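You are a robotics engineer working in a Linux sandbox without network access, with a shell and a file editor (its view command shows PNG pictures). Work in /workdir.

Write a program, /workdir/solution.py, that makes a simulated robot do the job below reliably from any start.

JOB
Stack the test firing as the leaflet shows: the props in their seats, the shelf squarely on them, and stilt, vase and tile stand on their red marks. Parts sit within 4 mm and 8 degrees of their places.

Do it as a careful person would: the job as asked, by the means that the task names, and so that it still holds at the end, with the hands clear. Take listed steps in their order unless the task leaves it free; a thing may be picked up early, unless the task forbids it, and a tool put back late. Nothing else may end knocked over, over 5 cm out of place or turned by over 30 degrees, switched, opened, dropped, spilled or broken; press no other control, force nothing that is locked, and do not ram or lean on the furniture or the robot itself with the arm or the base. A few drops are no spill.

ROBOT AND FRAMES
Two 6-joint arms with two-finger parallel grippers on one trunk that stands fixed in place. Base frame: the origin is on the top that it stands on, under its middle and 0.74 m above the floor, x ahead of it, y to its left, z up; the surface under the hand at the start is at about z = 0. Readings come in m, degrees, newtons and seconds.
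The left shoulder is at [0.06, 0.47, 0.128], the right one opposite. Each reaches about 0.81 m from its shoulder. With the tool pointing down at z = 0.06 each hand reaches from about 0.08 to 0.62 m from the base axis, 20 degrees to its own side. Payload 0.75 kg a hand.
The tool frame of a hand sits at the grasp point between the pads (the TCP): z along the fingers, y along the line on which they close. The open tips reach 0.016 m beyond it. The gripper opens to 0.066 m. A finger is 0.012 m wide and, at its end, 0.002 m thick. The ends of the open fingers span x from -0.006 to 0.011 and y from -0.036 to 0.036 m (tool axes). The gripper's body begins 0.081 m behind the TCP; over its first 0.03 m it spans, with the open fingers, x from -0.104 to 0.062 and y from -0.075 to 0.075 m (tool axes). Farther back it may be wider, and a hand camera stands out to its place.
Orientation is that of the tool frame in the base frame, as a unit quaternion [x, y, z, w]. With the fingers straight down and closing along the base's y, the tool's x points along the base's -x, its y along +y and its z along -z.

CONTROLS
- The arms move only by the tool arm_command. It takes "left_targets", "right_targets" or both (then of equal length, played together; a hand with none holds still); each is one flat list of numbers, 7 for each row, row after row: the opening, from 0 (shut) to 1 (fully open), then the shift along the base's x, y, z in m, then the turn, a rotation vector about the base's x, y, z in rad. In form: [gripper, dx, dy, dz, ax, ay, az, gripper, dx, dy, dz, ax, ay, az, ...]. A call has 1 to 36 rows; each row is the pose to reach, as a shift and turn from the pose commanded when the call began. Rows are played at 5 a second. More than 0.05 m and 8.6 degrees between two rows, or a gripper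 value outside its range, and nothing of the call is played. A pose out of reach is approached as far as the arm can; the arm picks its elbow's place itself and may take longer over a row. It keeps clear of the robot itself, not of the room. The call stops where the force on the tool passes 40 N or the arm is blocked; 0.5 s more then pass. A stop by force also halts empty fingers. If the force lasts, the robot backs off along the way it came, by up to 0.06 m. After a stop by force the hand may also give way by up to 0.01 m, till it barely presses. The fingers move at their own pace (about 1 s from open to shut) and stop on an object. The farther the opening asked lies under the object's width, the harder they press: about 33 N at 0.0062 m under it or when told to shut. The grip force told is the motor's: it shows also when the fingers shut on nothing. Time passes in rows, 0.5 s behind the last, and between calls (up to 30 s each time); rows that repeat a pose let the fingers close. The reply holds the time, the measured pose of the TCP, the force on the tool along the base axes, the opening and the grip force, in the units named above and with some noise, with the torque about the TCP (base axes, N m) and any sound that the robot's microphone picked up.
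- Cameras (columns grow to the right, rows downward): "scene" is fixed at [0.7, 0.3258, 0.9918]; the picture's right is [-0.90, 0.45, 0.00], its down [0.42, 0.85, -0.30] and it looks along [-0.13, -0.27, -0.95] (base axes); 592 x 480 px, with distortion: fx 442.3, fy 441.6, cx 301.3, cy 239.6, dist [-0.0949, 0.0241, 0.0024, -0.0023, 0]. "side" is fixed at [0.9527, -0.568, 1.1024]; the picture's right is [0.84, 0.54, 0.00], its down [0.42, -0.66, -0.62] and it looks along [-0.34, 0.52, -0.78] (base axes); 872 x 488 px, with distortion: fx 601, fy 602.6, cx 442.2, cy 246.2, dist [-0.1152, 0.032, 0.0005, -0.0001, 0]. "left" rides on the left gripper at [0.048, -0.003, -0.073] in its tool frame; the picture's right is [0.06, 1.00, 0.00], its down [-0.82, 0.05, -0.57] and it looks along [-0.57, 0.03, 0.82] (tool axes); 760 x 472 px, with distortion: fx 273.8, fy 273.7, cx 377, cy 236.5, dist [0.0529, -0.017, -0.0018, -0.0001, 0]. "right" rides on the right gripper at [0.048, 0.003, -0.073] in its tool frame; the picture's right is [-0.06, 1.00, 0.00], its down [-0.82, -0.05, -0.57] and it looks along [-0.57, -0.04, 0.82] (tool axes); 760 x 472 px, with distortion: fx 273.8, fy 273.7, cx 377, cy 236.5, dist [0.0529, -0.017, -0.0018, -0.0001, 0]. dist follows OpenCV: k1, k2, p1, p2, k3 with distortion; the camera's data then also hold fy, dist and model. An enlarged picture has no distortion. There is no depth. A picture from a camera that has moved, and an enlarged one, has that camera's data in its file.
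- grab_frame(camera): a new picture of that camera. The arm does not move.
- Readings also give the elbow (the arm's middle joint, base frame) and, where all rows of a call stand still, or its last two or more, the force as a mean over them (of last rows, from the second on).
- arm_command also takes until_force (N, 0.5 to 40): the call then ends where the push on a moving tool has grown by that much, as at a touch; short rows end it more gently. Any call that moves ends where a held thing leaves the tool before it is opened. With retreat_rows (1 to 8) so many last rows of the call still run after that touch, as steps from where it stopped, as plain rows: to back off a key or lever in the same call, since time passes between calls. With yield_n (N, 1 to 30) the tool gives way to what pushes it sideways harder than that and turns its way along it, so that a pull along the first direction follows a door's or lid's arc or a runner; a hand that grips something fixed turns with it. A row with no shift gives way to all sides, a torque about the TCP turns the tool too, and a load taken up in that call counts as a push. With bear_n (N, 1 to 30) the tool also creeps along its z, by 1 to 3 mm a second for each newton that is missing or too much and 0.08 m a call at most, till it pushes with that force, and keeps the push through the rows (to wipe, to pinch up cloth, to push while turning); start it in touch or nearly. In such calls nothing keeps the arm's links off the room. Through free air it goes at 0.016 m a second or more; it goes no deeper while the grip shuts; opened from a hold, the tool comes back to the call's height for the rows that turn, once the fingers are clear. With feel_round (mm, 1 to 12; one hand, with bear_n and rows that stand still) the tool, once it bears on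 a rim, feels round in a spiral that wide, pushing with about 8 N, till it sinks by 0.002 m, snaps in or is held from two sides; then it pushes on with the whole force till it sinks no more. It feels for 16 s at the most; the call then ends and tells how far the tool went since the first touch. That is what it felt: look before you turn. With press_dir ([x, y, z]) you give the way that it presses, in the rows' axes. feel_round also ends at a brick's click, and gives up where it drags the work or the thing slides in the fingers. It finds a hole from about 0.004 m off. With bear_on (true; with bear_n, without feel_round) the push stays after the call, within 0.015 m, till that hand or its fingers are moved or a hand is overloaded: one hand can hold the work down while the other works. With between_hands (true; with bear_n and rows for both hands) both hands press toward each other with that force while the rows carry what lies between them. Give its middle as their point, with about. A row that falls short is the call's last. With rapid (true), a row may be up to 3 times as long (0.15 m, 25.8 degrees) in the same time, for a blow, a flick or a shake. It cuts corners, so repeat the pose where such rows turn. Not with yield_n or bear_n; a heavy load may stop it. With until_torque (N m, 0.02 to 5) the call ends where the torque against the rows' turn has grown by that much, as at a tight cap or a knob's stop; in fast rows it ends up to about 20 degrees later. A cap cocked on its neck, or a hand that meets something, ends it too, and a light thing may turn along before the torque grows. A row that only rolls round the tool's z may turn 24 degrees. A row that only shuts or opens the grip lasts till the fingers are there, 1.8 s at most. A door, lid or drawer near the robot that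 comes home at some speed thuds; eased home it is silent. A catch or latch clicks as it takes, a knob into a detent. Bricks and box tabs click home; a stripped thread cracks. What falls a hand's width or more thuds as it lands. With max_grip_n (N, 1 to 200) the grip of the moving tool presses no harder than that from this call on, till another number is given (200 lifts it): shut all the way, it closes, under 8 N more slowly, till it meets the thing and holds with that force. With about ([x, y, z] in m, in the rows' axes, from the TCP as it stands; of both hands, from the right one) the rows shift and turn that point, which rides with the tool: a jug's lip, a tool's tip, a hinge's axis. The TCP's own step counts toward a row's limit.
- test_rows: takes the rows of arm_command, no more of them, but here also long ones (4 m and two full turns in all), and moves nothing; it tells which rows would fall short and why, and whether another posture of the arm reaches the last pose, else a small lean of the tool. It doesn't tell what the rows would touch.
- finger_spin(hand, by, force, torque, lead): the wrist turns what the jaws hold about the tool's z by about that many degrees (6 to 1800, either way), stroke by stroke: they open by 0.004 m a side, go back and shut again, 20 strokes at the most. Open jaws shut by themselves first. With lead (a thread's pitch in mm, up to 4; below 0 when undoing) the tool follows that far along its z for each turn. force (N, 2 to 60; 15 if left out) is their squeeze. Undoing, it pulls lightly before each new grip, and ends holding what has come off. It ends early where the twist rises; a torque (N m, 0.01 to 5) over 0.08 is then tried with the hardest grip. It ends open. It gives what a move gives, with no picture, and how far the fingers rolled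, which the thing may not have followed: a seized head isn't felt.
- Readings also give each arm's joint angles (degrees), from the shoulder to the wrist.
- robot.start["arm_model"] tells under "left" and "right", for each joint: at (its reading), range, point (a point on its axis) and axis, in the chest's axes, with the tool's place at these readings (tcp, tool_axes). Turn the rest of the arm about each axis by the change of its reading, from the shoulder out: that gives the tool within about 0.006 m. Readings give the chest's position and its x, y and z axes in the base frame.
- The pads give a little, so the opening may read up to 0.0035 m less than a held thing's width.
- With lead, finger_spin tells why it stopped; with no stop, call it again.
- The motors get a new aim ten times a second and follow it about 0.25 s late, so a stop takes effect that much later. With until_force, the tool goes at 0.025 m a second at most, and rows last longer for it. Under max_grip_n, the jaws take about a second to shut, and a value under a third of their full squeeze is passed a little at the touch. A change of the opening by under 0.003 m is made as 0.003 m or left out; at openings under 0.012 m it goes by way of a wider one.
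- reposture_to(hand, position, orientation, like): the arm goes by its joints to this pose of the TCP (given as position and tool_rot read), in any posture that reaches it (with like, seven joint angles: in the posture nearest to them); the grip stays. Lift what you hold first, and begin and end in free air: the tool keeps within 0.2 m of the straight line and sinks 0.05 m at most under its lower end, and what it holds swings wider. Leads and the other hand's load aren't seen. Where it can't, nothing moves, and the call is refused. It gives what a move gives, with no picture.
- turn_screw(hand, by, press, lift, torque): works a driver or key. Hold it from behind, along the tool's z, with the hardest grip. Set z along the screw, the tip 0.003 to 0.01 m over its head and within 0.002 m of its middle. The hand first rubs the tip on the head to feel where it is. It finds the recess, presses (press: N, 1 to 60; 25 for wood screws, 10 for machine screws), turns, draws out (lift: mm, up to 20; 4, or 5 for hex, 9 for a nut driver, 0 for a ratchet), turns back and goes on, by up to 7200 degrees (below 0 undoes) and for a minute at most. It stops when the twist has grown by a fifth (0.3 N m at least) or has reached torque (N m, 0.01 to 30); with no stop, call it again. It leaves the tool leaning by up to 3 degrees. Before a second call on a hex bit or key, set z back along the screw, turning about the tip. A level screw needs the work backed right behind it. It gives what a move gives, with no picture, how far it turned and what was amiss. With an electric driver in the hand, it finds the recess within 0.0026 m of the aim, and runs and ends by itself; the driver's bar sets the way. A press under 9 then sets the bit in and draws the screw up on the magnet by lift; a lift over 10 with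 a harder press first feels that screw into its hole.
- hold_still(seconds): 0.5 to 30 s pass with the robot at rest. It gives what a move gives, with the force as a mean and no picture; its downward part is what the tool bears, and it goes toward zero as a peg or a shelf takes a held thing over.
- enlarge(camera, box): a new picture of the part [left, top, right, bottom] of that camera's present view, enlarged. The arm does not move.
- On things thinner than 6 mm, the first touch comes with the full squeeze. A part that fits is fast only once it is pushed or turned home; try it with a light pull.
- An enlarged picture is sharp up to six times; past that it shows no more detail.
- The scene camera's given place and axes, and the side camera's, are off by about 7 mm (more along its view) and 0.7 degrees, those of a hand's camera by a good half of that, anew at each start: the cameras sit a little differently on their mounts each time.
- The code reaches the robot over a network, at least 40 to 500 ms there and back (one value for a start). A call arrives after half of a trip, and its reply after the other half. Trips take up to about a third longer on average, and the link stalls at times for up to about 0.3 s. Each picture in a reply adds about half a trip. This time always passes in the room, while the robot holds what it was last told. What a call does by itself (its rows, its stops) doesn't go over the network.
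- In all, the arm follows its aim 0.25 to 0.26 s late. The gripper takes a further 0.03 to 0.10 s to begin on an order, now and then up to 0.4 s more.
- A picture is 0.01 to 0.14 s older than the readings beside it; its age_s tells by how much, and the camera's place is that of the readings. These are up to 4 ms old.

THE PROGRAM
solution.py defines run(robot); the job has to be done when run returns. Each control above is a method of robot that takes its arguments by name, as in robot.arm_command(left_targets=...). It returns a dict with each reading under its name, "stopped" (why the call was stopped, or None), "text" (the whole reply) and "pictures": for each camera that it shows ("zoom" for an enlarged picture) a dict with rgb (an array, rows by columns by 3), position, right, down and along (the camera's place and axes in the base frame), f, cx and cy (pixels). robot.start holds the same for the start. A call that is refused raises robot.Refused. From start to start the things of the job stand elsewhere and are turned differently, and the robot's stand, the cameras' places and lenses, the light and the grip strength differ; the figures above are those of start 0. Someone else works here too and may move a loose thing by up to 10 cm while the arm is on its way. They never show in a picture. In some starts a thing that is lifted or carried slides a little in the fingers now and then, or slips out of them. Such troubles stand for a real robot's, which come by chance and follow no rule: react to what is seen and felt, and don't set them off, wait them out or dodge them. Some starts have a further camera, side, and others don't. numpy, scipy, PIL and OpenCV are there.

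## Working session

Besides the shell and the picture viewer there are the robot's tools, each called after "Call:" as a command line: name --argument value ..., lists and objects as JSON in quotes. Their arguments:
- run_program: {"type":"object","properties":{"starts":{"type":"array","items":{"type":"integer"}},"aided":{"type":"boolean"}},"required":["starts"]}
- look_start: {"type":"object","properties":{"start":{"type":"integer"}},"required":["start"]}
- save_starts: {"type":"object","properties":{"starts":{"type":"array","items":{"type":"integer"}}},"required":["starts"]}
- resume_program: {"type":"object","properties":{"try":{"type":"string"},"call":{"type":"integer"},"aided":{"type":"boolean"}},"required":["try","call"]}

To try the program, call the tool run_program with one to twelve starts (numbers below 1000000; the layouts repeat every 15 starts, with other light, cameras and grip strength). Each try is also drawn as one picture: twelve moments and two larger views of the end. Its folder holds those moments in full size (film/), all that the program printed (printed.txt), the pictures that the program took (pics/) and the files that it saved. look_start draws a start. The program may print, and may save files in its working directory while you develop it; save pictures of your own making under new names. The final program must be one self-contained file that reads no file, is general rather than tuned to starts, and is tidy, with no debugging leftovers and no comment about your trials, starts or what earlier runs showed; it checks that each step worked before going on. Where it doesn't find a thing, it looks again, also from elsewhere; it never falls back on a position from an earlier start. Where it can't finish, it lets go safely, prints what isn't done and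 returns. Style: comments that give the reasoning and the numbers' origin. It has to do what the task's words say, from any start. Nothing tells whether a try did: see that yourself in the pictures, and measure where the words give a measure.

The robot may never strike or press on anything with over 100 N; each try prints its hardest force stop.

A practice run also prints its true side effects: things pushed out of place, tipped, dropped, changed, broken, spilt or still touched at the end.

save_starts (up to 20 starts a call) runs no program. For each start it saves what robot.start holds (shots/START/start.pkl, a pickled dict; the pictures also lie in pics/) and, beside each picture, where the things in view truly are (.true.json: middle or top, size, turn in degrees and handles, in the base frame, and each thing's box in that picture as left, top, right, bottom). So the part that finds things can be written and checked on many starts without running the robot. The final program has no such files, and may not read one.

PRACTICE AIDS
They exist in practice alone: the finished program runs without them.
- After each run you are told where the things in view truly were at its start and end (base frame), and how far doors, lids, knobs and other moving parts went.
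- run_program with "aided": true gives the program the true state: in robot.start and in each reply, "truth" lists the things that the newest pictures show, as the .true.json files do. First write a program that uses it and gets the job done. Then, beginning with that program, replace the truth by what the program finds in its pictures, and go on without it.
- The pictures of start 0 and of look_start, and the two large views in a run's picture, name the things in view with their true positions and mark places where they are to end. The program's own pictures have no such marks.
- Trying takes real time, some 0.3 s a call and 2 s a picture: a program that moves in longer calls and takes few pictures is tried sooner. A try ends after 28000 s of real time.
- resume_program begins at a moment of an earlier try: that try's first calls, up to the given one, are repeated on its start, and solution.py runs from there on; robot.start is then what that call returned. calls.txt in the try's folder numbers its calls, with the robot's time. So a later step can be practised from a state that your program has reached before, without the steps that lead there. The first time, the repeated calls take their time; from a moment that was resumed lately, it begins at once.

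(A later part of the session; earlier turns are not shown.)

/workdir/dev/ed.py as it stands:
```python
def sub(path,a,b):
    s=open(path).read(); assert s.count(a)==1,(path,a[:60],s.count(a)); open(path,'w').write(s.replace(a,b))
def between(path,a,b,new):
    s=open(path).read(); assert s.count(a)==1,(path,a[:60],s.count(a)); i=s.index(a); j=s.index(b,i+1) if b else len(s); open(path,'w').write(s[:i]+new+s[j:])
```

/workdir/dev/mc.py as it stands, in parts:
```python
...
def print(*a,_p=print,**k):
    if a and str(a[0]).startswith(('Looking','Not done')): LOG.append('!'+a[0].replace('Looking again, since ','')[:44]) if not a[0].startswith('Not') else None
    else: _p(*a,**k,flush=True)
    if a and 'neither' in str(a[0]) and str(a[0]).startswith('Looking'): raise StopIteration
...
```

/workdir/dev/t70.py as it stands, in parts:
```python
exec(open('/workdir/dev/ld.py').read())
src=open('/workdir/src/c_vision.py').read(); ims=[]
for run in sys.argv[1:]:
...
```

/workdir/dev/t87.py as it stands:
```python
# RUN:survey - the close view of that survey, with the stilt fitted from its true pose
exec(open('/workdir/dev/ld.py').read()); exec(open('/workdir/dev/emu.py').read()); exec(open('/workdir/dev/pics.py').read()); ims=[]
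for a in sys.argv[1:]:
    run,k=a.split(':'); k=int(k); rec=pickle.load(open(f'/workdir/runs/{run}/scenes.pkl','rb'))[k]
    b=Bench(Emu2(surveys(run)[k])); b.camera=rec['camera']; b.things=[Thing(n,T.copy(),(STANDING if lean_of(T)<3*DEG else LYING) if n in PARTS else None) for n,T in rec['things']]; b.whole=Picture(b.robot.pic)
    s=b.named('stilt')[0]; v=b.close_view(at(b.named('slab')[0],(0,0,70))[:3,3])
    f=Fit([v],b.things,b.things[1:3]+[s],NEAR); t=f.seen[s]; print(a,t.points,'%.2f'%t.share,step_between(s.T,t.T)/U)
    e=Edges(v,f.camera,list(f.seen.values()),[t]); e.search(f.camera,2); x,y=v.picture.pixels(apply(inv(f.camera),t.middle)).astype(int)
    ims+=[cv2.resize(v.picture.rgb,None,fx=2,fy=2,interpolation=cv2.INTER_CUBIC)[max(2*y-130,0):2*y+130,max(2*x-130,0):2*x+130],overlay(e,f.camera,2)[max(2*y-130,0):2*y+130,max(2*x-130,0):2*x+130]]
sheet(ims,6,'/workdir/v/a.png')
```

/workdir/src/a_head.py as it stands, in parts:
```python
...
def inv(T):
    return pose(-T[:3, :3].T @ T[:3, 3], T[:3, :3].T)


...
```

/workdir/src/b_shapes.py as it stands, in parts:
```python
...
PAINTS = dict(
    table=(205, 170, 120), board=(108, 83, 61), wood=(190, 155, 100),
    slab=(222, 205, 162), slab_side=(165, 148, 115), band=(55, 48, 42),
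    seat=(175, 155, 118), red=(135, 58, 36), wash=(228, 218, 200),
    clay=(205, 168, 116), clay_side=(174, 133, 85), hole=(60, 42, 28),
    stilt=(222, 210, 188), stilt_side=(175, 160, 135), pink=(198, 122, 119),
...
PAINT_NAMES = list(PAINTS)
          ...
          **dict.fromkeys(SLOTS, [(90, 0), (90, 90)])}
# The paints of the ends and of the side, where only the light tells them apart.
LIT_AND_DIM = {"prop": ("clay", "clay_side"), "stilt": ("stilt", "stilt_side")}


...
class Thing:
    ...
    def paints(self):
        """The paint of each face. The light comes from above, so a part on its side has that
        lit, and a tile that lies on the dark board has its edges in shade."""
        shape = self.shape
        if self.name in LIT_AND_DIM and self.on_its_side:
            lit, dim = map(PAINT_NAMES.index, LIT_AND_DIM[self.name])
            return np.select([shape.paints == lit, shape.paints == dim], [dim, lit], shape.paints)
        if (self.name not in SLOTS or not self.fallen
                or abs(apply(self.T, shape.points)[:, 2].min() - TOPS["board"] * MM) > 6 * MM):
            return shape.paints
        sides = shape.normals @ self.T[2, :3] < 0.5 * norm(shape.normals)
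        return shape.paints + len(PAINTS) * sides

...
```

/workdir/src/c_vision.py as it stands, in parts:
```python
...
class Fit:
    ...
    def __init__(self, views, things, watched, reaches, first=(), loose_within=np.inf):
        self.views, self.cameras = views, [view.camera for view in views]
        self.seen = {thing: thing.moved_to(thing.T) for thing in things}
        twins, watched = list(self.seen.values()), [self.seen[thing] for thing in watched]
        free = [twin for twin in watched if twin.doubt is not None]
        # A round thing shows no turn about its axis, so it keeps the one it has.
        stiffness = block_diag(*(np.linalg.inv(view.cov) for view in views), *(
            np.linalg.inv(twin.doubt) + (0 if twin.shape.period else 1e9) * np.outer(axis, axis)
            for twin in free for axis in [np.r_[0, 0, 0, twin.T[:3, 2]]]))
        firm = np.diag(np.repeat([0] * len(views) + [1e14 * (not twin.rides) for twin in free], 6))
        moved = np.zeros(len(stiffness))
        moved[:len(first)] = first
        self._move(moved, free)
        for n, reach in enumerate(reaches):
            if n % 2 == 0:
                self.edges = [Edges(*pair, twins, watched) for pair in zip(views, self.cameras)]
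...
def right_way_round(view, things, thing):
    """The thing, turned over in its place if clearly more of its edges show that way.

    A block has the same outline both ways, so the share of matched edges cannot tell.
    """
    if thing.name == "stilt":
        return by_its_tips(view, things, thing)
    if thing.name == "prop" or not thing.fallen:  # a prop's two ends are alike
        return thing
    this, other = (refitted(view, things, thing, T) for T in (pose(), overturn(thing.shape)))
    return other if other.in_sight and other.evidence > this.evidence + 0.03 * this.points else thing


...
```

```bash
cd /workdir; cat src/e_hand.py
```

```text
# ---------------------------------------------------------------------------
# A hand: an arm that knows, from its camera, where its fingers truly are.
# ---------------------------------------------------------------------------
# The readings' error is modelled as an offset in each joint, a slack in each
# that is forgotten as the posture changes, and a shift of the arm's base against
# the frame in which the scene camera placed the things.
OFFSET_DOUBT = np.array([2, 2, 2, 3, 3, 3]) * DEG
SLACK_DOUBT, SLACK_MEMORY, SLACK_FLOOR = 0.35 * DEG, 60 * DEG, 0.06 * DEG
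BASE_DOUBT = np.array([15, 15, 3]) * MM
FIRST_DOUBT = np.diag(np.r_[OFFSET_DOUBT, [SLACK_DOUBT] * 6, BASE_DOUBT] ** 2)
# Balls round the gripper's body (x, y, z, radius in tool axes): the fingers'
# rail, the block behind it, the camera and the wrist.
BODY = np.array([(0, y, -88, 22) for y in range(-60, 61, 20)]
                + [(-90, 0, -84, 26), (-65, 0, -88, 26), (-40, 0, -100, 26)]
                + [(48, 0, -80, 16), (48, 0, -97, 16)]
                + [(0, 0, z, 38) for z in range(-120, -211, -30)]) * MM
# The links are bars of some 22 mm radius; the rest is for the doubt in their places.
LINK_RADIUS = 27 * MM
# The gaps kept on the way by the fingers and by the arm, and what will do at need.
# The first allows for a load that has slid down.
ROOMS = np.array([(22, 15), (15, 15), (15, 8), (12, 2), (6, 0), (3, 0), (0, 0)]) * MM
# Someone may move a part unseen, so the fingers travel above the tallest one:
# the vase on the board, 82 mm high.
SAFE_HEIGHT = 95 * MM
ROW_SHIFT, ROW_TURN = 30 * MM, 8 * DEG  # the most for a row, under the limits
# How far a gripped thing may be from where it was. If it slides, it stays in the
# plane of the pads, so that doubt is in tool axes.
IN_HAND = doubt(0.5, 0.5, 0.6, 0.6)
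SLID = np.diag([4 * MM, 0.2 * MM, 4 * MM, 0.2 * DEG, 8 * DEG, 0.2 * DEG]) ** 2
PAD = np.array([3, 0, 11]) * MM  # the middle of the fingertips' pads, in tool axes


def size_of(step):
    """A step as one length. Height matters less, and a turn acts over 35 mm."""
    return max(norm(step[:2]), abs(step[2]) / 2, 35 * MM * norm(step[3:]))


class Hand(Arm):
    def __init__(self, robot, name, bench):
        super().__init__(robot, name)
        self.bench, self.held = bench, None
        # The held thing's pose in tool axes: as last seen, and as it was gripped.
        self.grasp = self.gripped = None
        self.grip_share = 0.0  # how well it matched then; a slide shows as a drop
        self.failures = collections.Counter()  # of each grip
        self.mount = inv(self.told) @ Picture(robot.start["pictures"][name]).told
        self.mount_share = 0.0
        self.error, self.error_cov = np.zeros(15), FIRST_DOUBT.copy()
        # Parked ahead of its shoulder and a little outward, it hides nothing.
        self.home = self.inverse(pose(self.shoulder + (0.25, -0.08 * self.side, 0.11),
                                      hand_axes(0, 0)))

    def true_frames(self, q):
        T, places, axes = self.frames(q + self.error[:6] + self.error[6:12])
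        return shifted(T, self.error[12:]), places + self.error[12:], axes

    @property
    def tool(self):
        return self.true_frames(self.q)[0]

    def joints_for(self, T):
        return self.inverse(shifted(T, -self.error[12:])) - self.error[:6] - self.error[6:12]

    def span(self, T):
        return norm(self.to_wrist(T) - self.error[12:])

    def fingers(self, tool):
        return [Thing("finger", tool @ pose((0, side * self.width / 2, 0)), None, shape, True)
                for side, shape in FINGERS.items()]

    def hold(self, thing):
        """Take note that the thing rides with the hand from now on; None ends that."""
        if self.held:
            self.held.rides = False
        self.held = thing
        if thing:
            thing.rides, thing.doubt = True, IN_HAND
            self.grasp = self.gripped = inv(self.tool) @ thing.T
            self.grip_share = thing.share
        # A change of load bends the arm anew.
        self.give_cov[:, 0, 0] += (0.25 * DEG) ** 2
        self.error_cov[6:12, 6:12] += np.eye(6) * (0.15 * DEG) ** 2

    def follow(self, legs, free=True):
        before = self.q
        try:
            super().follow(legs, free)
        finally:
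            kept = np.exp(-norm(self.q - before) / SLACK_MEMORY)
            scale = np.r_[np.ones(6), np.full(6, kept), np.ones(3)]
            self.error *= scale
            self.error_cov *= np.outer(scale, scale)
            self.error_cov[6:12, 6:12] += np.eye(6) * (
                (1 - kept ** 2) * SLACK_DOUBT ** 2 + SLACK_FLOOR ** 2)
            if self.held:
                self.held.T = self.tool @ self.grasp

    # -- Looking ------------------------------------------------------------
    def find_mount(self):
        """Find the camera's true place on the hand, from the open fingertips."""
        zoom = self.robot.enlarge(camera=self.name, box=[230, 130, 530, 316])
        picture, fingers = Picture(zoom["pictures"]["zoom"]), self.fingers(pose())
        for finger in fingers:
            finger.rides = False
        view = View(picture, self.mount, doubt(4, 4, 0.4, 0.4))
        fits = [Fit([view], fingers, fingers, (50, 35, 25) + FAR[:-2],
                    np.r_[aside, 0, 0, 0, 0])
                for aside in [(0, 0), *circle(5 * MM, n=4)]]
        fit = max(fits, key=matched)
        if fit.share > max(self.mount_share, POOR_MATCH):
            self.mount, self.mount_share = fit.camera, fit.share

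    def look(self, sought=None, from_above=False):
        """Take a picture, and correct the hand's pose and the things' by it.

        The held thing and the sought one are also looked for farther off. The
        hand's camera tells distances poorly, which a view from above makes up for.
        """
        picture = Picture(self.robot.grab_frame(camera=self.name)["pictures"][self.name])
        tool, places, axes = self.true_frames(self.q)
        camera = tool @ self.mount
        J = np.c_[np.cross(axes, camera[:3, 3] - places), axes].T
        J = np.c_[J, J, np.eye(6, 3)]
        view = View(picture, camera, J @ self.error_cov @ J.T)
        # Setting out from the pose as gripped keeps one wrong fit from lasting.
        if self.held:
            self.held.T = tool @ self.gripped
        things, watched = self.bench.things + self.fingers(tool), self.bench.watched

        def fitted(views, reaches, first):
            fit = Fit(views, things, watched, reaches, first, NEAR[2] if views[1:] else NEAR[0])
            if not (self.held and self.seek_slide(fit)):
                return fit
            self.held.T = camera @ inv(fit.camera) @ fit.seen[self.held].T
            return Fit(views, things, watched, NEAR, step_between(camera, fit.camera), NEAR[2])

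        found = best_camera(view, things, watched)
        if found.share < GOOD_MATCH:
            # An earlier picture may have misled the hand, which then is too sure of itself.
            wider = self.error_cov + FIRST_DOUBT / 4
            anew = best_camera(view._replace(cov=J @ wider @ J.T), things, watched)
            if anew.share > found.share + 0.08:
                self.error_cov, view, found = wider, anew.views[0], anew
        fit = fitted([view], NEAR, step_between(camera, found.camera))
        if fit.share < POOR_MATCH:
            raise Trouble(f"the {self.name} camera does not show what was expected")
        if from_above:
            above = self.bench.close_view(self.held.middle)._replace(balls=self.balls(self.q))
            both = fitted([view, above], FAR[1:], step_between(camera, fit.camera))
            points, share = both.match(self.held, 1)
            if points >= 20 and share >= CLEAR_MATCH and both.share > fit.share - 0.1:
                fit = both
        gain = self.error_cov @ J.T @ np.linalg.inv(view.cov)
        self.error += gain @ step_between(camera, fit.camera)
        self.error_cov -= gain @ (view.cov - fit.camera_cov) @ gain.T
        if sought and fit.seen[sought].share < GOOD_MATCH:
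            aside = [np.r_[way, 0, 0, 0, 0] for way in [(0, 0), *circle(5 * MM, n=4)]]
            fit.seek(sought, aside, 16 * sought.doubt)
        for thing in watched:
            twin = fit.seen[thing]
            thing.points, thing.share = twin.points, twin.share
            if thing.in_sight and not self.bench.covered(thing):
                thing.T = twin.T
        if self.held:
            if self.held.in_sight:
                self.grasp = self.mount @ inv(fit.camera) @ self.held.T
            self.held.T = self.tool @ self.grasp
        return fit

    def seek_slide(self, fit):
        """Try the held thing's last pose, and new ones if it matches far worse than it did."""
        held, tool = self.held, fit.camera @ inv(self.mount)
        before, axes = fit.seen[held], block_diag(tool[:3, :3], tool[:3, :3])
        spread, last = axes @ SLID @ axes.T, step_between(before.T, tool @ self.grasp)

        def poor():
            points, share = fit.match(held, -1)
            return (fit.seen[held].share < max(self.grip_share - 0.15, CLEAR_MATCH)
                    or points >= 20 and share < CLEAR_MATCH)

        if size_of(last) > 1.5 * MM:
            fit.seek(held, [last], spread, 0.02, NEAR)
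        if poor():  # its weight may draw it down till the pads are at its very top
            drops = np.outer(np.arange(3, 22, 3) * MM, np.r_[-UP, 0, 0, 0])
            fit.seek(held, drops, spread, reaches=NEAR)
        if poor():
            lever = fit.seen[held].p - apply(tool, PAD)
            steps = [np.r_[np.cross(swing, lever), swing]
                     for swing in np.outer([0, -8 * DEG, 8 * DEG], tool[:3, 1])]
            steps += [axes @ (x, 0, z, 0, 0, 0) for x, z in circle(5 * MM, n=4)]
            fit.seek(held, steps, spread)
        return fit.seen[held] is not before

    # -- Moving -------------------------------------------------------------
    def balls(self, q):
        """Balls (x, y, z, radius) that cover the arm, but for its fingers."""
        T, (shoulder, _, elbow, wrist, _, _), axes = self.true_frames(q)
        # The upper arm runs straight for most of its length, then bends to the elbow.
        bar = turn(-ELBOW_BEND * axes[1]) @ (elbow - shoulder)
        links = np.r_[np.linspace(shoulder, shoulder + bar, 24), np.linspace(elbow, wrist, 16)]
        return np.c_[np.r_[apply(T, BODY[:, :3]), links],
                     np.r_[BODY[:, 3], np.full(len(links), LINK_RADIUS)]]

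    def gaps(self, q, width, things, load=None):
        """The least gaps to the things: of the fingers with a (shape, grasp) load,
        and of the rest of the arm."""
        fine = [shape.skin + (0, side * width / 2, 0) for side, shape in FINGERS.items()]
        fine = np.vstack(fine + ([apply(load[1], load[0].skin)] if load else []))
        balls = self.balls(q)
        return np.array([clearance(apply(self.true_frames(q)[0], fine), 0, things),
                         clearance(balls[:, :3], balls[:, 3], things)])

    def slide(self, T, pace=8 * MM, free=True):
        """Go straight to a pose nearby. Four rows or more end truest."""
        start, step = self.tool, step_between(self.tool, T)
        count = max(int(1.6 * max(norm(step[:3]) / pace, norm(step[3:]) / (3 * DEG))) + 2, 4)
        self.follow([[self.joints_for(nudged(start, step * f)) for f in eased(count)]], free)

    def raised(self, q, lift):
        """The joints that hold the tool higher up, drawn in where the reach ends."""
        T = shifted(self.true_frames(q)[0], lift * UP)
        way = self.to_wrist(T)
        level = np.sqrt(max(max(self.span(self.true_frames(q)[0]), 0.58) ** 2 - way[2] ** 2, 0.04))
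        T = shifted(T, way * (1, 1, 0) * min(level / norm(way[:2]) - 1, 0))
        return np.clip(self.joints_for(T), np.minimum(JOINT_LOW, q), np.maximum(JOINT_HIGH, q))

    def leg(self, a, b):
        """Rows of joint readings from a to b."""
        poses = [self.forward(q) for q in np.linspace(a, b, 7)]
        steps = np.array([step_between(*pair) for pair in zip(poses, poses[1:])])
        rows = 6 * max(norm(steps[:, :3]).max() / ROW_SHIFT, norm(steps[:, 3:]).max() / ROW_TURN)
        return [a + (b - a) * f for f in eased(int(1.7 * rows) + 2)] if rows > 0.03 else [b]

    def safe_lift(self, q):
        """How far the hand has to rise from a posture to pass over the board's parts."""
        points = np.r_[[(0, 0, 16 * MM)], BODY[:, :3]]
        if self.held:
            points = np.r_[points, apply(self.grasp, self.held.shape.points)]
        return max(SAFE_HEIGHT - apply(self.true_frames(q)[0], points)[:, 2].min(), 0)

    def ways(self, q):
        """Postures to pass on the way to q: at a safe height, at others, then detours."""
        safe = np.array([self.safe_lift(self.q), self.safe_lift(q)])
        lifts = np.array(list(itertools.product([0, 30, 60, 100, 150], repeat=2))) * MM
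        for first, last in [safe, *sorted(lifts, key=lambda pair: np.maximum(
                pair - safe, 5 * (safe - pair)).sum())]:
            yield [self.raised(self.q, first), self.raised(q, last)]
        chance = np.random.default_rng(0)
        for _ in range(40):
            a, b = (self.raised(end, chance.uniform(0, 80 * MM)) for end in (self.q, q))
            via = self.raised(a + (b - a) * chance.uniform(0, 1, 6), chance.uniform(0, 120 * MM))
            yield [a, via, b]

    def travel(self, q):
        """Go to a posture by the first way that keeps clear of everything."""
        things = [thing for thing in self.bench.things if thing is not self.held]
        load = self.held and (self.held.shape, self.grasp)
        ends = [(self.forward(end)[:3, 3], self.gaps(end, self.width, things, load))
                for end in (self.q, q)]

        def clear(row, room):
            # Near its ends, a way cannot have much more room than they have.
            near = [gaps - 2 * MM + 0.15 * norm(self.forward(row)[:3, 3] - p) for p, gaps in ends]
            return (self.gaps(row, self.width, things, load) >= np.min([room, *near], 0)).all()

        for room, way in itertools.product(ROOMS, self.ways(q)):
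            pairs = list(zip([self.q, *way], [*way, q]))
            if all(clear(row, room) for a, b in pairs
                   for row in np.linspace(a, b, 2 * len(self.leg(a, b)))):
                legs = [self.leg(a, b) for a, b in pairs if norm(b - a) > 1e-3]
                return self.follow(legs or [[q]])
        raise Trouble(f"the {self.name} arm finds no clear way")

    def close_in(self, T, within, point=pose(), pace=8 * MM):
        """Slide to a pose, again and again till a point of the tool is near enough.

        Every move ends some 0.7 mm off at random, which the readings show.
        """
        for _ in range(5):
            if size_of(step_between(self.tool @ point, T @ point)) < within:
                return
            self.slide(T, pace)


def best_camera(view, things, watched):
    """Fit the camera to the standing things: from its expected pose, then from likely others.

    Where the pose is in doubt by millimetres, some edges may match their neighbours'.
    So the search then goes on till nearly all of them match.
    """
    standing = [thing for thing in watched if not thing.rides]
    enough = SURE_MATCH + 0.05 if np.trace(view.cov[:3, :3]) > (10 * MM) ** 2 else GOOD_MATCH
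    fit = Fit([view], things, standing, NEAR, loose_within=0)
    chance = np.random.default_rng(0)
    for count in (1, 12, 40):
        if fit.share >= enough:
            break
        guesses = [view.camera] + [nudged(view.camera, step) for step in
                                   chance.multivariate_normal(np.zeros(6), view.cov, count - 1)]
        found = [(score, swung(view.picture, guess, shift)) for guess in guesses
                 for score, shift in Edges(view, guess, things, standing, 12)
                 .best_shifts(guess, 90, 3)]
        found.sort(key=lambda pair: -pair[0])
        fits = [Fit([view], things, standing, FAR, step_between(view.camera, first), 0)
                for _, first in found[:4]]
        fit = max([fit, *fits], key=matched)
    return fit
```

View /workdir/v/a.png

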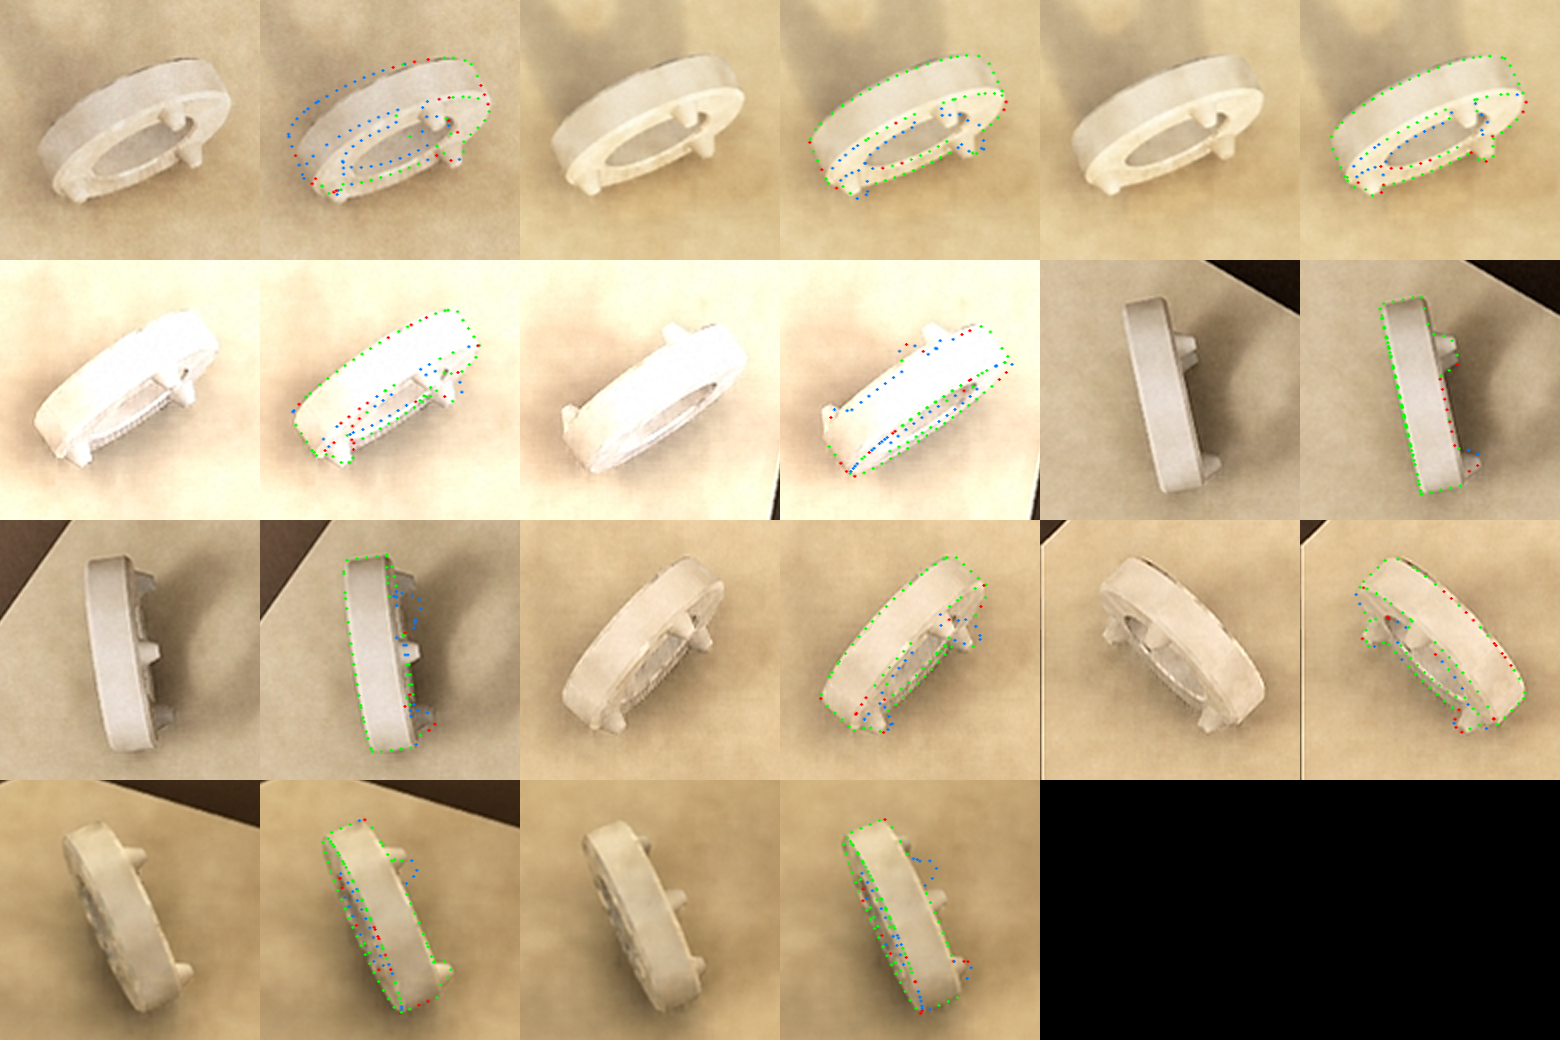

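```bash
cd /workdir; export OMP_NUM_THREADS=1; cat > /tmp/e1.py <<'EOF'
import sys; sys.path.insert(0,'/workdir/dev')
from ed import *
B='/workdir/src/b_shapes.py'; C='/workdir/src/c_vision.py'
sub(B,'''# The paints of the ends and of the side, where only the light tells them apart.
LIT_AND_DIM = {"prop": ("clay", "clay_side"), "stilt": ("stilt", "stilt_side")}
''','''# The paints that differ only by the light, as they show when their part lies on its side.
RELIT = {"clay": "clay_side", "clay_side": "clay", "stilt_side": "stilt"}
RELIT_PAINTS = np.array([PAINT_NAMES.index(RELIT.get(paint, paint)) for paint in PAINTS])
''')
sub(B,'''        if self.name in LIT_AND_DIM and self.on_its_side:
            lit, dim = map(PAINT_NAMES.index, LIT_AND_DIM[self.name])
            return np.select([shape.paints == lit, shape.paints == dim], [dim, lit], shape.paints)
''','''        if self.name in ("prop", "stilt") and self.on_its_side:
            return RELIT_PAINTS[shape.paints]
''')
sub(B,'''    @property
    def p(self):''','''    @property
    def looks_round(self):
        """A stilt's small tips tell its turn only while they point up."""
        return not self.shape.period or self.name == "stilt" and self.fallen

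    @property
    def p(self):''')
sub(C,'''np.linalg.inv(twin.doubt) + (0 if twin.shape.period else 1e9) * np.outer(axis, axis)''','''np.linalg.inv(twin.doubt) + 1e9 * twin.looks_round * np.outer(axis, axis)''')
sub(C,'''    return other if other.in_sight and other.evidence > this.evidence + 0.03 * this.points else thing
''','''    better = other.in_sight and other.evidence > this.evidence + 0.03 * this.points
    return other if better else thing
''')
EOF
python /tmp/e1.py; timeout 500 python dev/t87.py 048_start62:1 048_start103:1 048_start103:2 048_start61:1 048_start61:4 048_start78:1 048_start78:3 048_start100:1 048_start100:3 048_start108:1 048_start108:4; cat dev/t65.py; grep -E "CARRY|STATE|TROUBLE|FLIPPED|SURVEY" runs/048_start103/trace.txt | cut -c1-260
```

```text
048_start62:1 57 0.47 [ 1.38  0.92 -0.16 -1.9   2.2  -0.08]
048_start103:1 55 0.80 [ 1.12  1.43 -0.13 -0.9   0.94  0.65]
048_start103:2 56 0.88 [ 0.14 -0.35 -0.02  0.36 -0.38 -0.09]
048_start61:1 56 0.71 [ 1.33  0.77 -0.1  -0.88  0.97  1.07]
048_start61:4 56 0.75 [-0.11 -0.41 -0.    0.49 -0.48 -0.19]
048_start78:1 99 0.87 [ 2.34  0.65 -0.12  0.06 -0.02 -2.75]
048_start78:3 54 0.70 [ 0.72 -0.81 -0.11  0.47 -0.56  0.06]
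048_start100:1 56 0.75 [ 0.76  0.13 -0.07  0.04 -0.06  0.7 ]
048_start100:3 56 0.70 [-0.04  0.79 -0.02  1.44  1.38 -0.23]
048_start108:1 54 0.76 [ 0.6   0.86  0.05 -0.66  0.68  1.27]
048_start108:4 55 0.71 [-0.08 -0.44 -0.04 -0.66  0.65  0.49]
# RUN:survey:name[:look] - search for one part in a recorded survey, with the best fits of each batch
exec(open('/workdir/dev/ld.py').read()); exec(open('/workdir/dev/emu.py').read()); ims=[]
for a in sys.argv[1:]:
    run,k,name,*l=a.split(':'); rec=pickle.load(open(f'/workdir/runs/{run}/scenes.pkl','rb'))[int(k)]
    b=Bench(Emu(rec)); b.camera=rec['camera']; b.things=[Thing(n,T.copy(),STANDING if n in PARTS else None) for n,T in rec['after']]; b.whole=Picture(b.robot.pic)
    M=pose((0.435,0.09,0.012))@inv(b.named('slab')[0].T); t0=time.process_time()
    def show(t): return f"{t.points} {t.share:.2f} {apply(M,t.middle)*1000} lean {lean_of(t.T)/DEG:.0f} z {t.T[:3,2]} x {t.T[:3,0]}"
    print(a,'live',[show(t) for t in b.named(name)])
    drop=os.environ.get('DROP','').split(',')
    b.things=[t for t in b.things if (t.name!=name or name=='prop' and t.upright) and t.name not in drop]; b.doubtful={name}; n0=len(b.things)
    second=replay(looks(run)[int(l[0])])[1].view._replace(cov=doubt(0.7,0.7,0.05,0.05)) if l else None
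    _b=b.best_of
    def bo(name,poses,*x,**k):
        poses=list(poses); r=sorted([(i,_b(name,[T],*x,**k)) for i,T in enumerate(poses)],key=lambda p:-p[1].share)
        for i,t in r[:3]:
            if t.share: print('    ',len(poses),i,show(t),'un %.2f'%b.unease(t),flush=True)
        return _b(name,poses,*x,**k)
    if os.environ.get('V'): b.best_of=bo
    b.search(name,b.wide_view,second)
    for t in b.things[n0:]:
        print(a,'->',show(t),'cpu %.0f'%(time.process_time()-t0),flush=True)
        v=b.wide_view(t.middle); e=Edges(v,v.camera,b.things,[t]); e.search(v.camera,3); ims.append(overlay(e,v.camera,1.3))
if ims: sheet(ims,2,os.environ.get('OUT','/workdir/v/a.png'))
SURVEY#0 cpu 9 z7 missing [] new  
STATE missing [] doubtful set() | stilt 0 e [ 0.5  0.  -0.1] 0.0 tl 0; | TRUE [0.54, 0.25, 0.019] y90.0 t0;
CARRY stilt left cost 2.1 tilt -20 w 42 call 30 t 85
SURVEY#1 cpu 1 z5 missing [] new [] stilt[-31.7  57.8]
STATE missing [] doubtful set() | stilt 91 e [ 1.3  0.7 -0.3] 59.2 tl 90; | TRUE [0.407, 0.152, 0.063] y-45.0 t90;
CARRY stilt right cost 3.4 tilt -135 w 42 call 63 t 167
TROUBLE the stilt lies otherwise than it seemed
SURVEY#2 cpu 1 z5 missing [] new [] stilt[-31.9  55.9]
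STATE missing [] doubtful set() | stilt 118 e [-134.1 -137.5  -44.1] -24.3 tl 90; | TRUE [0.408, 0.15, 0.063] y-46.0 t90;
CARRY stilt left cost 3.3 tilt -90 w 42 call 110 t 247
TROUBLE the stilt is not where it was
SURVEY#3 cpu 1 z5 missing [] new [] 
STATE missing ['stilt'] doubtful {'stilt'} |  | TRUE [0.408, 0.15, 0.063] y-46.0 t90;
CARRY stilt left cost 2.9 tilt -45 w 42 call 159 t 450
SURVEY#4 cpu 1 z5 missing [] new [] stilt[18.1  0. ]
STATE missing [] doubtful set() | stilt 0 e [0.3 1.  0. ] -15.8 tl 0; | TRUE [0.453, 0.089, 0.049] y-162.0 t0;
CARRY stilt left cost 2.3 tilt 0 w 42 call 220 t 551
SURVEY#5 cpu 1 z5 missing [] new [] stilt[17.8 -0.3]
STATE missing [] doubtful set() | stilt 0 e [-0.2  0.7 -0. ] 1.1 tl 0; | TRUE [0.453, 0.089, 0.049] y-152.0 t0;
CARRY bowl left cost 0.0 tilt -10 w 57 call 254 t 660
SURVEY#6 cpu 1 z4 missing [] new [] bowl[18.6  0.4] stilt[18.3  0.5]
STATE missing [] doubtful set() | stilt 0 e [ 0.3  1.5 -0. ] 1.1 tl 0; | TRUE [0.453, 0.089, 0.049] y-152.0 t0;
```

```bash
cd /workdir; export OMP_NUM_THREADS=1; awk '/SURVEY#4/,/SURVEY#5/' runs/048_start103/trace.txt | grep -E "look|STATE|CARRY|SURVEY|fingers" | cut -c1-220; awk '/SURVEY#2/,/STATE/' runs/048_start103/trace.txt | grep -E "look|STATE|CARRY|SURVEY|fingers" | cut -c1-220; grep -E "CARRY|STATE|TROUBLE|FLIPPED|SURVEY" runs/048_start62/trace.txt | cut -c1-260
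```

```text
SURVEY#4 cpu 1 z5 missing [] new [] stilt[18.1  0. ]
  look#33 t542 l sh 0.94 corr [ 0.59  0.26  0.89 -0.2  -0.2   0.07] cpu 0.3 | stilt 76 0.76 e [ 0.1  0.8 -0. ] 0.0 tl 0   
STATE missing [] doubtful set() | stilt 0 e [0.3 1.  0. ] -15.8 tl 0; | TRUE [0.453, 0.089, 0.049] y-162.0 t0;
CARRY stilt left cost 2.3 tilt 0 w 42 call 220 t 551
  fingers 60 -> 60.2 moved [-2.2   0.7  -0.6   0.11 -0.    0.  ] F [0.2 0.1 0.2]
  look#34 t613 l sh 0.92 corr [-0.51 -0.01 -0.08  0.16 -0.26  0.07] cpu 0.5 | stilt 157 0.75 e [0.  0.8 0. ] -15.7 tl 0   
  look#35 t621 l sh 0.93 corr [-0.11 -0.26  0.16 -0.03 -0.02  0.17] cpu 0.2 | stilt 178 0.80 e [-0.   0.8  0. ] -0.3 tl 0   
  fingers 0 -> 40.8 moved [ 0.3  -0.4  -0.1  -0.08 -0.08 -0.  ] F [-2.5  3.2  0.2]
  look#36 t628 l sh 0.93 corr [-0.19 -0.08  0.13  0.05  0.01  0.  ] cpu 0.2 | stilt 174 0.79 e [ 0.2  0.6 -0. ] 1.6 tl 0   
  look#37 t635 l sh 0.92 1V corr [ 0.09 -0.17 -0.21  0.18 -0.05 -0.01] cpu 0.6 | stilt 174 0.69 e [-0.1  0.1  0.3] 1.9 tl 0 off [-0.1  0.1 25.3 -0.1 -0.2 -0.1]  
  look#38 t638 l sh 0.92 1V corr [-0.15  0.06  0.04  0.03  0.04  0.09] cpu 0.7 | stilt 174 0.73 e [-0.   0.2 -0.1] 2.0 tl 0 off [ 0.   0.2  8.9 -0.  -0.2 -0. ]  
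  look#39 t642 l sh 0.91 1V corr [ 0.08 -0.11  0.17 -0.08 -0.03  0.02] cpu 0.6 | stilt 174 0.74 e [-0.5  0.5 -0.1] 2.0 tl 0 off [-0.5 -0.5 -0.1 -0.4 -0.2  0. ]  
  fingers 60 -> 59.8 moved [-0.6   0.6  -2.4   0.05  0.25  0.  ] F [-0.5  1.   1.5]
  look#40 t649 l sh 0.96 corr [0.1  0.   0.18 0.02 0.03 0.  ] cpu 0.3 | stilt 159 0.82 e [-0.5  0.5 -0.3] 0.9 tl 0   
SURVEY#5 cpu 1 z5 missing [] new [] stilt[17.8 -0.3]
SURVEY#2 cpu 1 z5 missing [] new [] stilt[-31.9  55.9]
  look#17 t240 l sh 0.92 corr [ 0.34  0.4   0.93 -0.05 -0.16 -0.  ] cpu 0.3 | stilt 38 0.89 e [ 0.1  0.8 -2.3] 47.7 tl 90   
STATE missing [] doubtful set() | stilt 118 e [-134.1 -137.5  -44.1] -24.3 tl 90; | TRUE [0.408, 0.15, 0.063] y-46.0 t90;
SURVEY#0 cpu 9 z8 missing [] new  
STATE missing [] doubtful set() | stilt 0 e [ 0.6  0.7 -0.2] -0.2 tl 0; | TRUE [0.54, 0.25, 0.019] y90.0 t0;
CARRY stilt left cost 2.1 tilt -20 w 42 call 31 t 78
SURVEY#1 cpu 14 z7 missing [] new ['stilt'] 
STATE missing [] doubtful set() | stilt 90 e [-178.   -20.5  -42. ] 47.1 tl 90; | TRUE [0.407, 0.152, 0.063] y-45.0 t90;
```

```bash
cd /workdir; export OMP_NUM_THREADS=1; nproc; (V=1 OUT=/workdir/v/a1.png timeout 500 python dev/t65.py 048_start103:4:stilt:33 > /tmp/o1.txt 2>&1 &  V=1 OUT=/workdir/v/a2.png timeout 500 python dev/t65.py 048_start103:2:stilt:17 > /tmp/o2.txt 2>&1 & V=1 OUT=/workdir/v/a3.png timeout 500 python dev/t65.py 048_start62:1:stilt > /tmp/o3.txt 2>&1 & wait); cat /tmp/o1.txt /tmp/o2.txt /tmp/o3.txt | cut -c1-200
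```

```text
1
048_start103:4:stilt:33 live ['0 0.00 [453.1   90.05  49.  ] lean 0 z [-0.  0.  1.] x [ 0.98 -0.22  0.  ]']
     4 3 66 0.51 [449.04 103.    62.84] lean 95 z [ 0.31 -0.95 -0.08] x [-0.02  0.08 -1.  ] un 0.00
     8 7 31 0.52 [244.39 233.88   7.07] lean 0 z [ 0. -0.  1.] x [ 0.84 -0.54 -0.  ] un 0.00
     8 3 42 0.52 [264.39 -64.2    6.99] lean 0 z [-0.  0.  1.] x [0.64 0.77 0.  ] un 0.00
048_start103:2:stilt:17 live ['0 0.00 [408.13 150.78  60.64] lean 92 z [ 0.72  0.69 -0.03] x [-0.65  0.69  0.3 ]']
     3 0 35 0.78 [408.77 150.8   62.31] lean 91 z [ 0.71  0.71 -0.02] x [-0.01 -0.01 -1.  ] un 0.00
     3 1 35 0.72 [405.32 147.65  62.69] lean 89 z [-0.71 -0.71  0.01] x [-0.01 -0.01 -1.  ] un 0.00
     8 5 33 0.58 [245.5  219.95   7.06] lean 0 z [-0.  0.  1.] x [-0.85  0.53 -0.  ] un 0.00
     3 1 57 0.91 [265.32 -76.18  20.37] lean 97 z [-0.23  0.97 -0.11] x [ 0.01 -0.11 -0.99] un 0.00
     3 2 51 0.63 [266.79 -81.06  22.08] lean 85 z [ 0.21 -0.97  0.09] x [ 0.02 -0.09 -1.  ] un 0.00
048_start103:2:stilt:17 -> 0 0.00 [265.32 -76.18  20.37] lean 97 z [-0.23  0.97 -0.11] x [ 0.01 -0.11 -0.99] cpu 49
048_start62:1:stilt live ['0 0.00 [373.63 247.28  73.66] lean 85 z [0.   1.   0.09] x [-0.    0.09 -1.  ]']
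     3 0 41 0.88 [404.51 148.94  63.08] lean 89 z [-0.7  -0.71  0.01] x [-0.01 -0.01 -1.  ] un 0.00
     3 1 36 0.81 [407.88 152.16  62.93] lean 91 z [ 0.71  0.71 -0.01] x [-0.01 -0.01 -1.  ] un 0.00
     35 1 46 1.00 [373.35 247.36  73.09] lean 85 z [0.01 1.   0.08] x [-0.    0.08 -1.  ] un 0.00
     35 3 29 1.00 [384.86 393.88  72.76] lean 105 z [ 0.   -0.97 -0.26] x [-0.    0.26 -0.97] un 0.00
     35 4 41 1.00 [399.3  247.19  73.52] lean 85 z [0.   1.   0.09] x [-0.    0.09 -1.  ] un 0.00
048_start62:1:stilt -> 0 0.00 [373.35 247.36  73.09] lean 85 z [0.01 1.   0.08] x [-0.    0.08 -1.  ] cpu 59
```

```bash
cd /workdir; python -c "
import cv2,numpy as np
a=cv2.imread('v/a2.png'); b=cv2.imread('v/a3.png'); print(a.shape,b.shape)
a=a[:,:a.shape[1]//2] if a.shape[1]>1000 else a; b=b[:,:b.shape[1]//2] if b.shape[1]>1000 else b
cv2.imwrite('v/a.png',np.hstack([a,b]))"
```

```text
(629, 1540, 3) (620, 1540, 3)Traceback (most recent call last):
  File "<string>", line 5, in <module>
    cv2.imwrite('v/a.png',np.hstack([a,b]))
                          ~~~~~~~~~^^^^^^^
    return _nx.concatenate(arrs, 1, dtype=dtype, casting=casting)
           ~~~~~~~~~~~~~~~^^^^^^^^^^^^^^^^^^^^^^^^^^^^^^^^^^^^^^^
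ValueError: all the input array dimensions except for the concatenation axis must match exactly, but along dimension 0, the array at index 0 has size 629 and the array at index 1 has size 620
```

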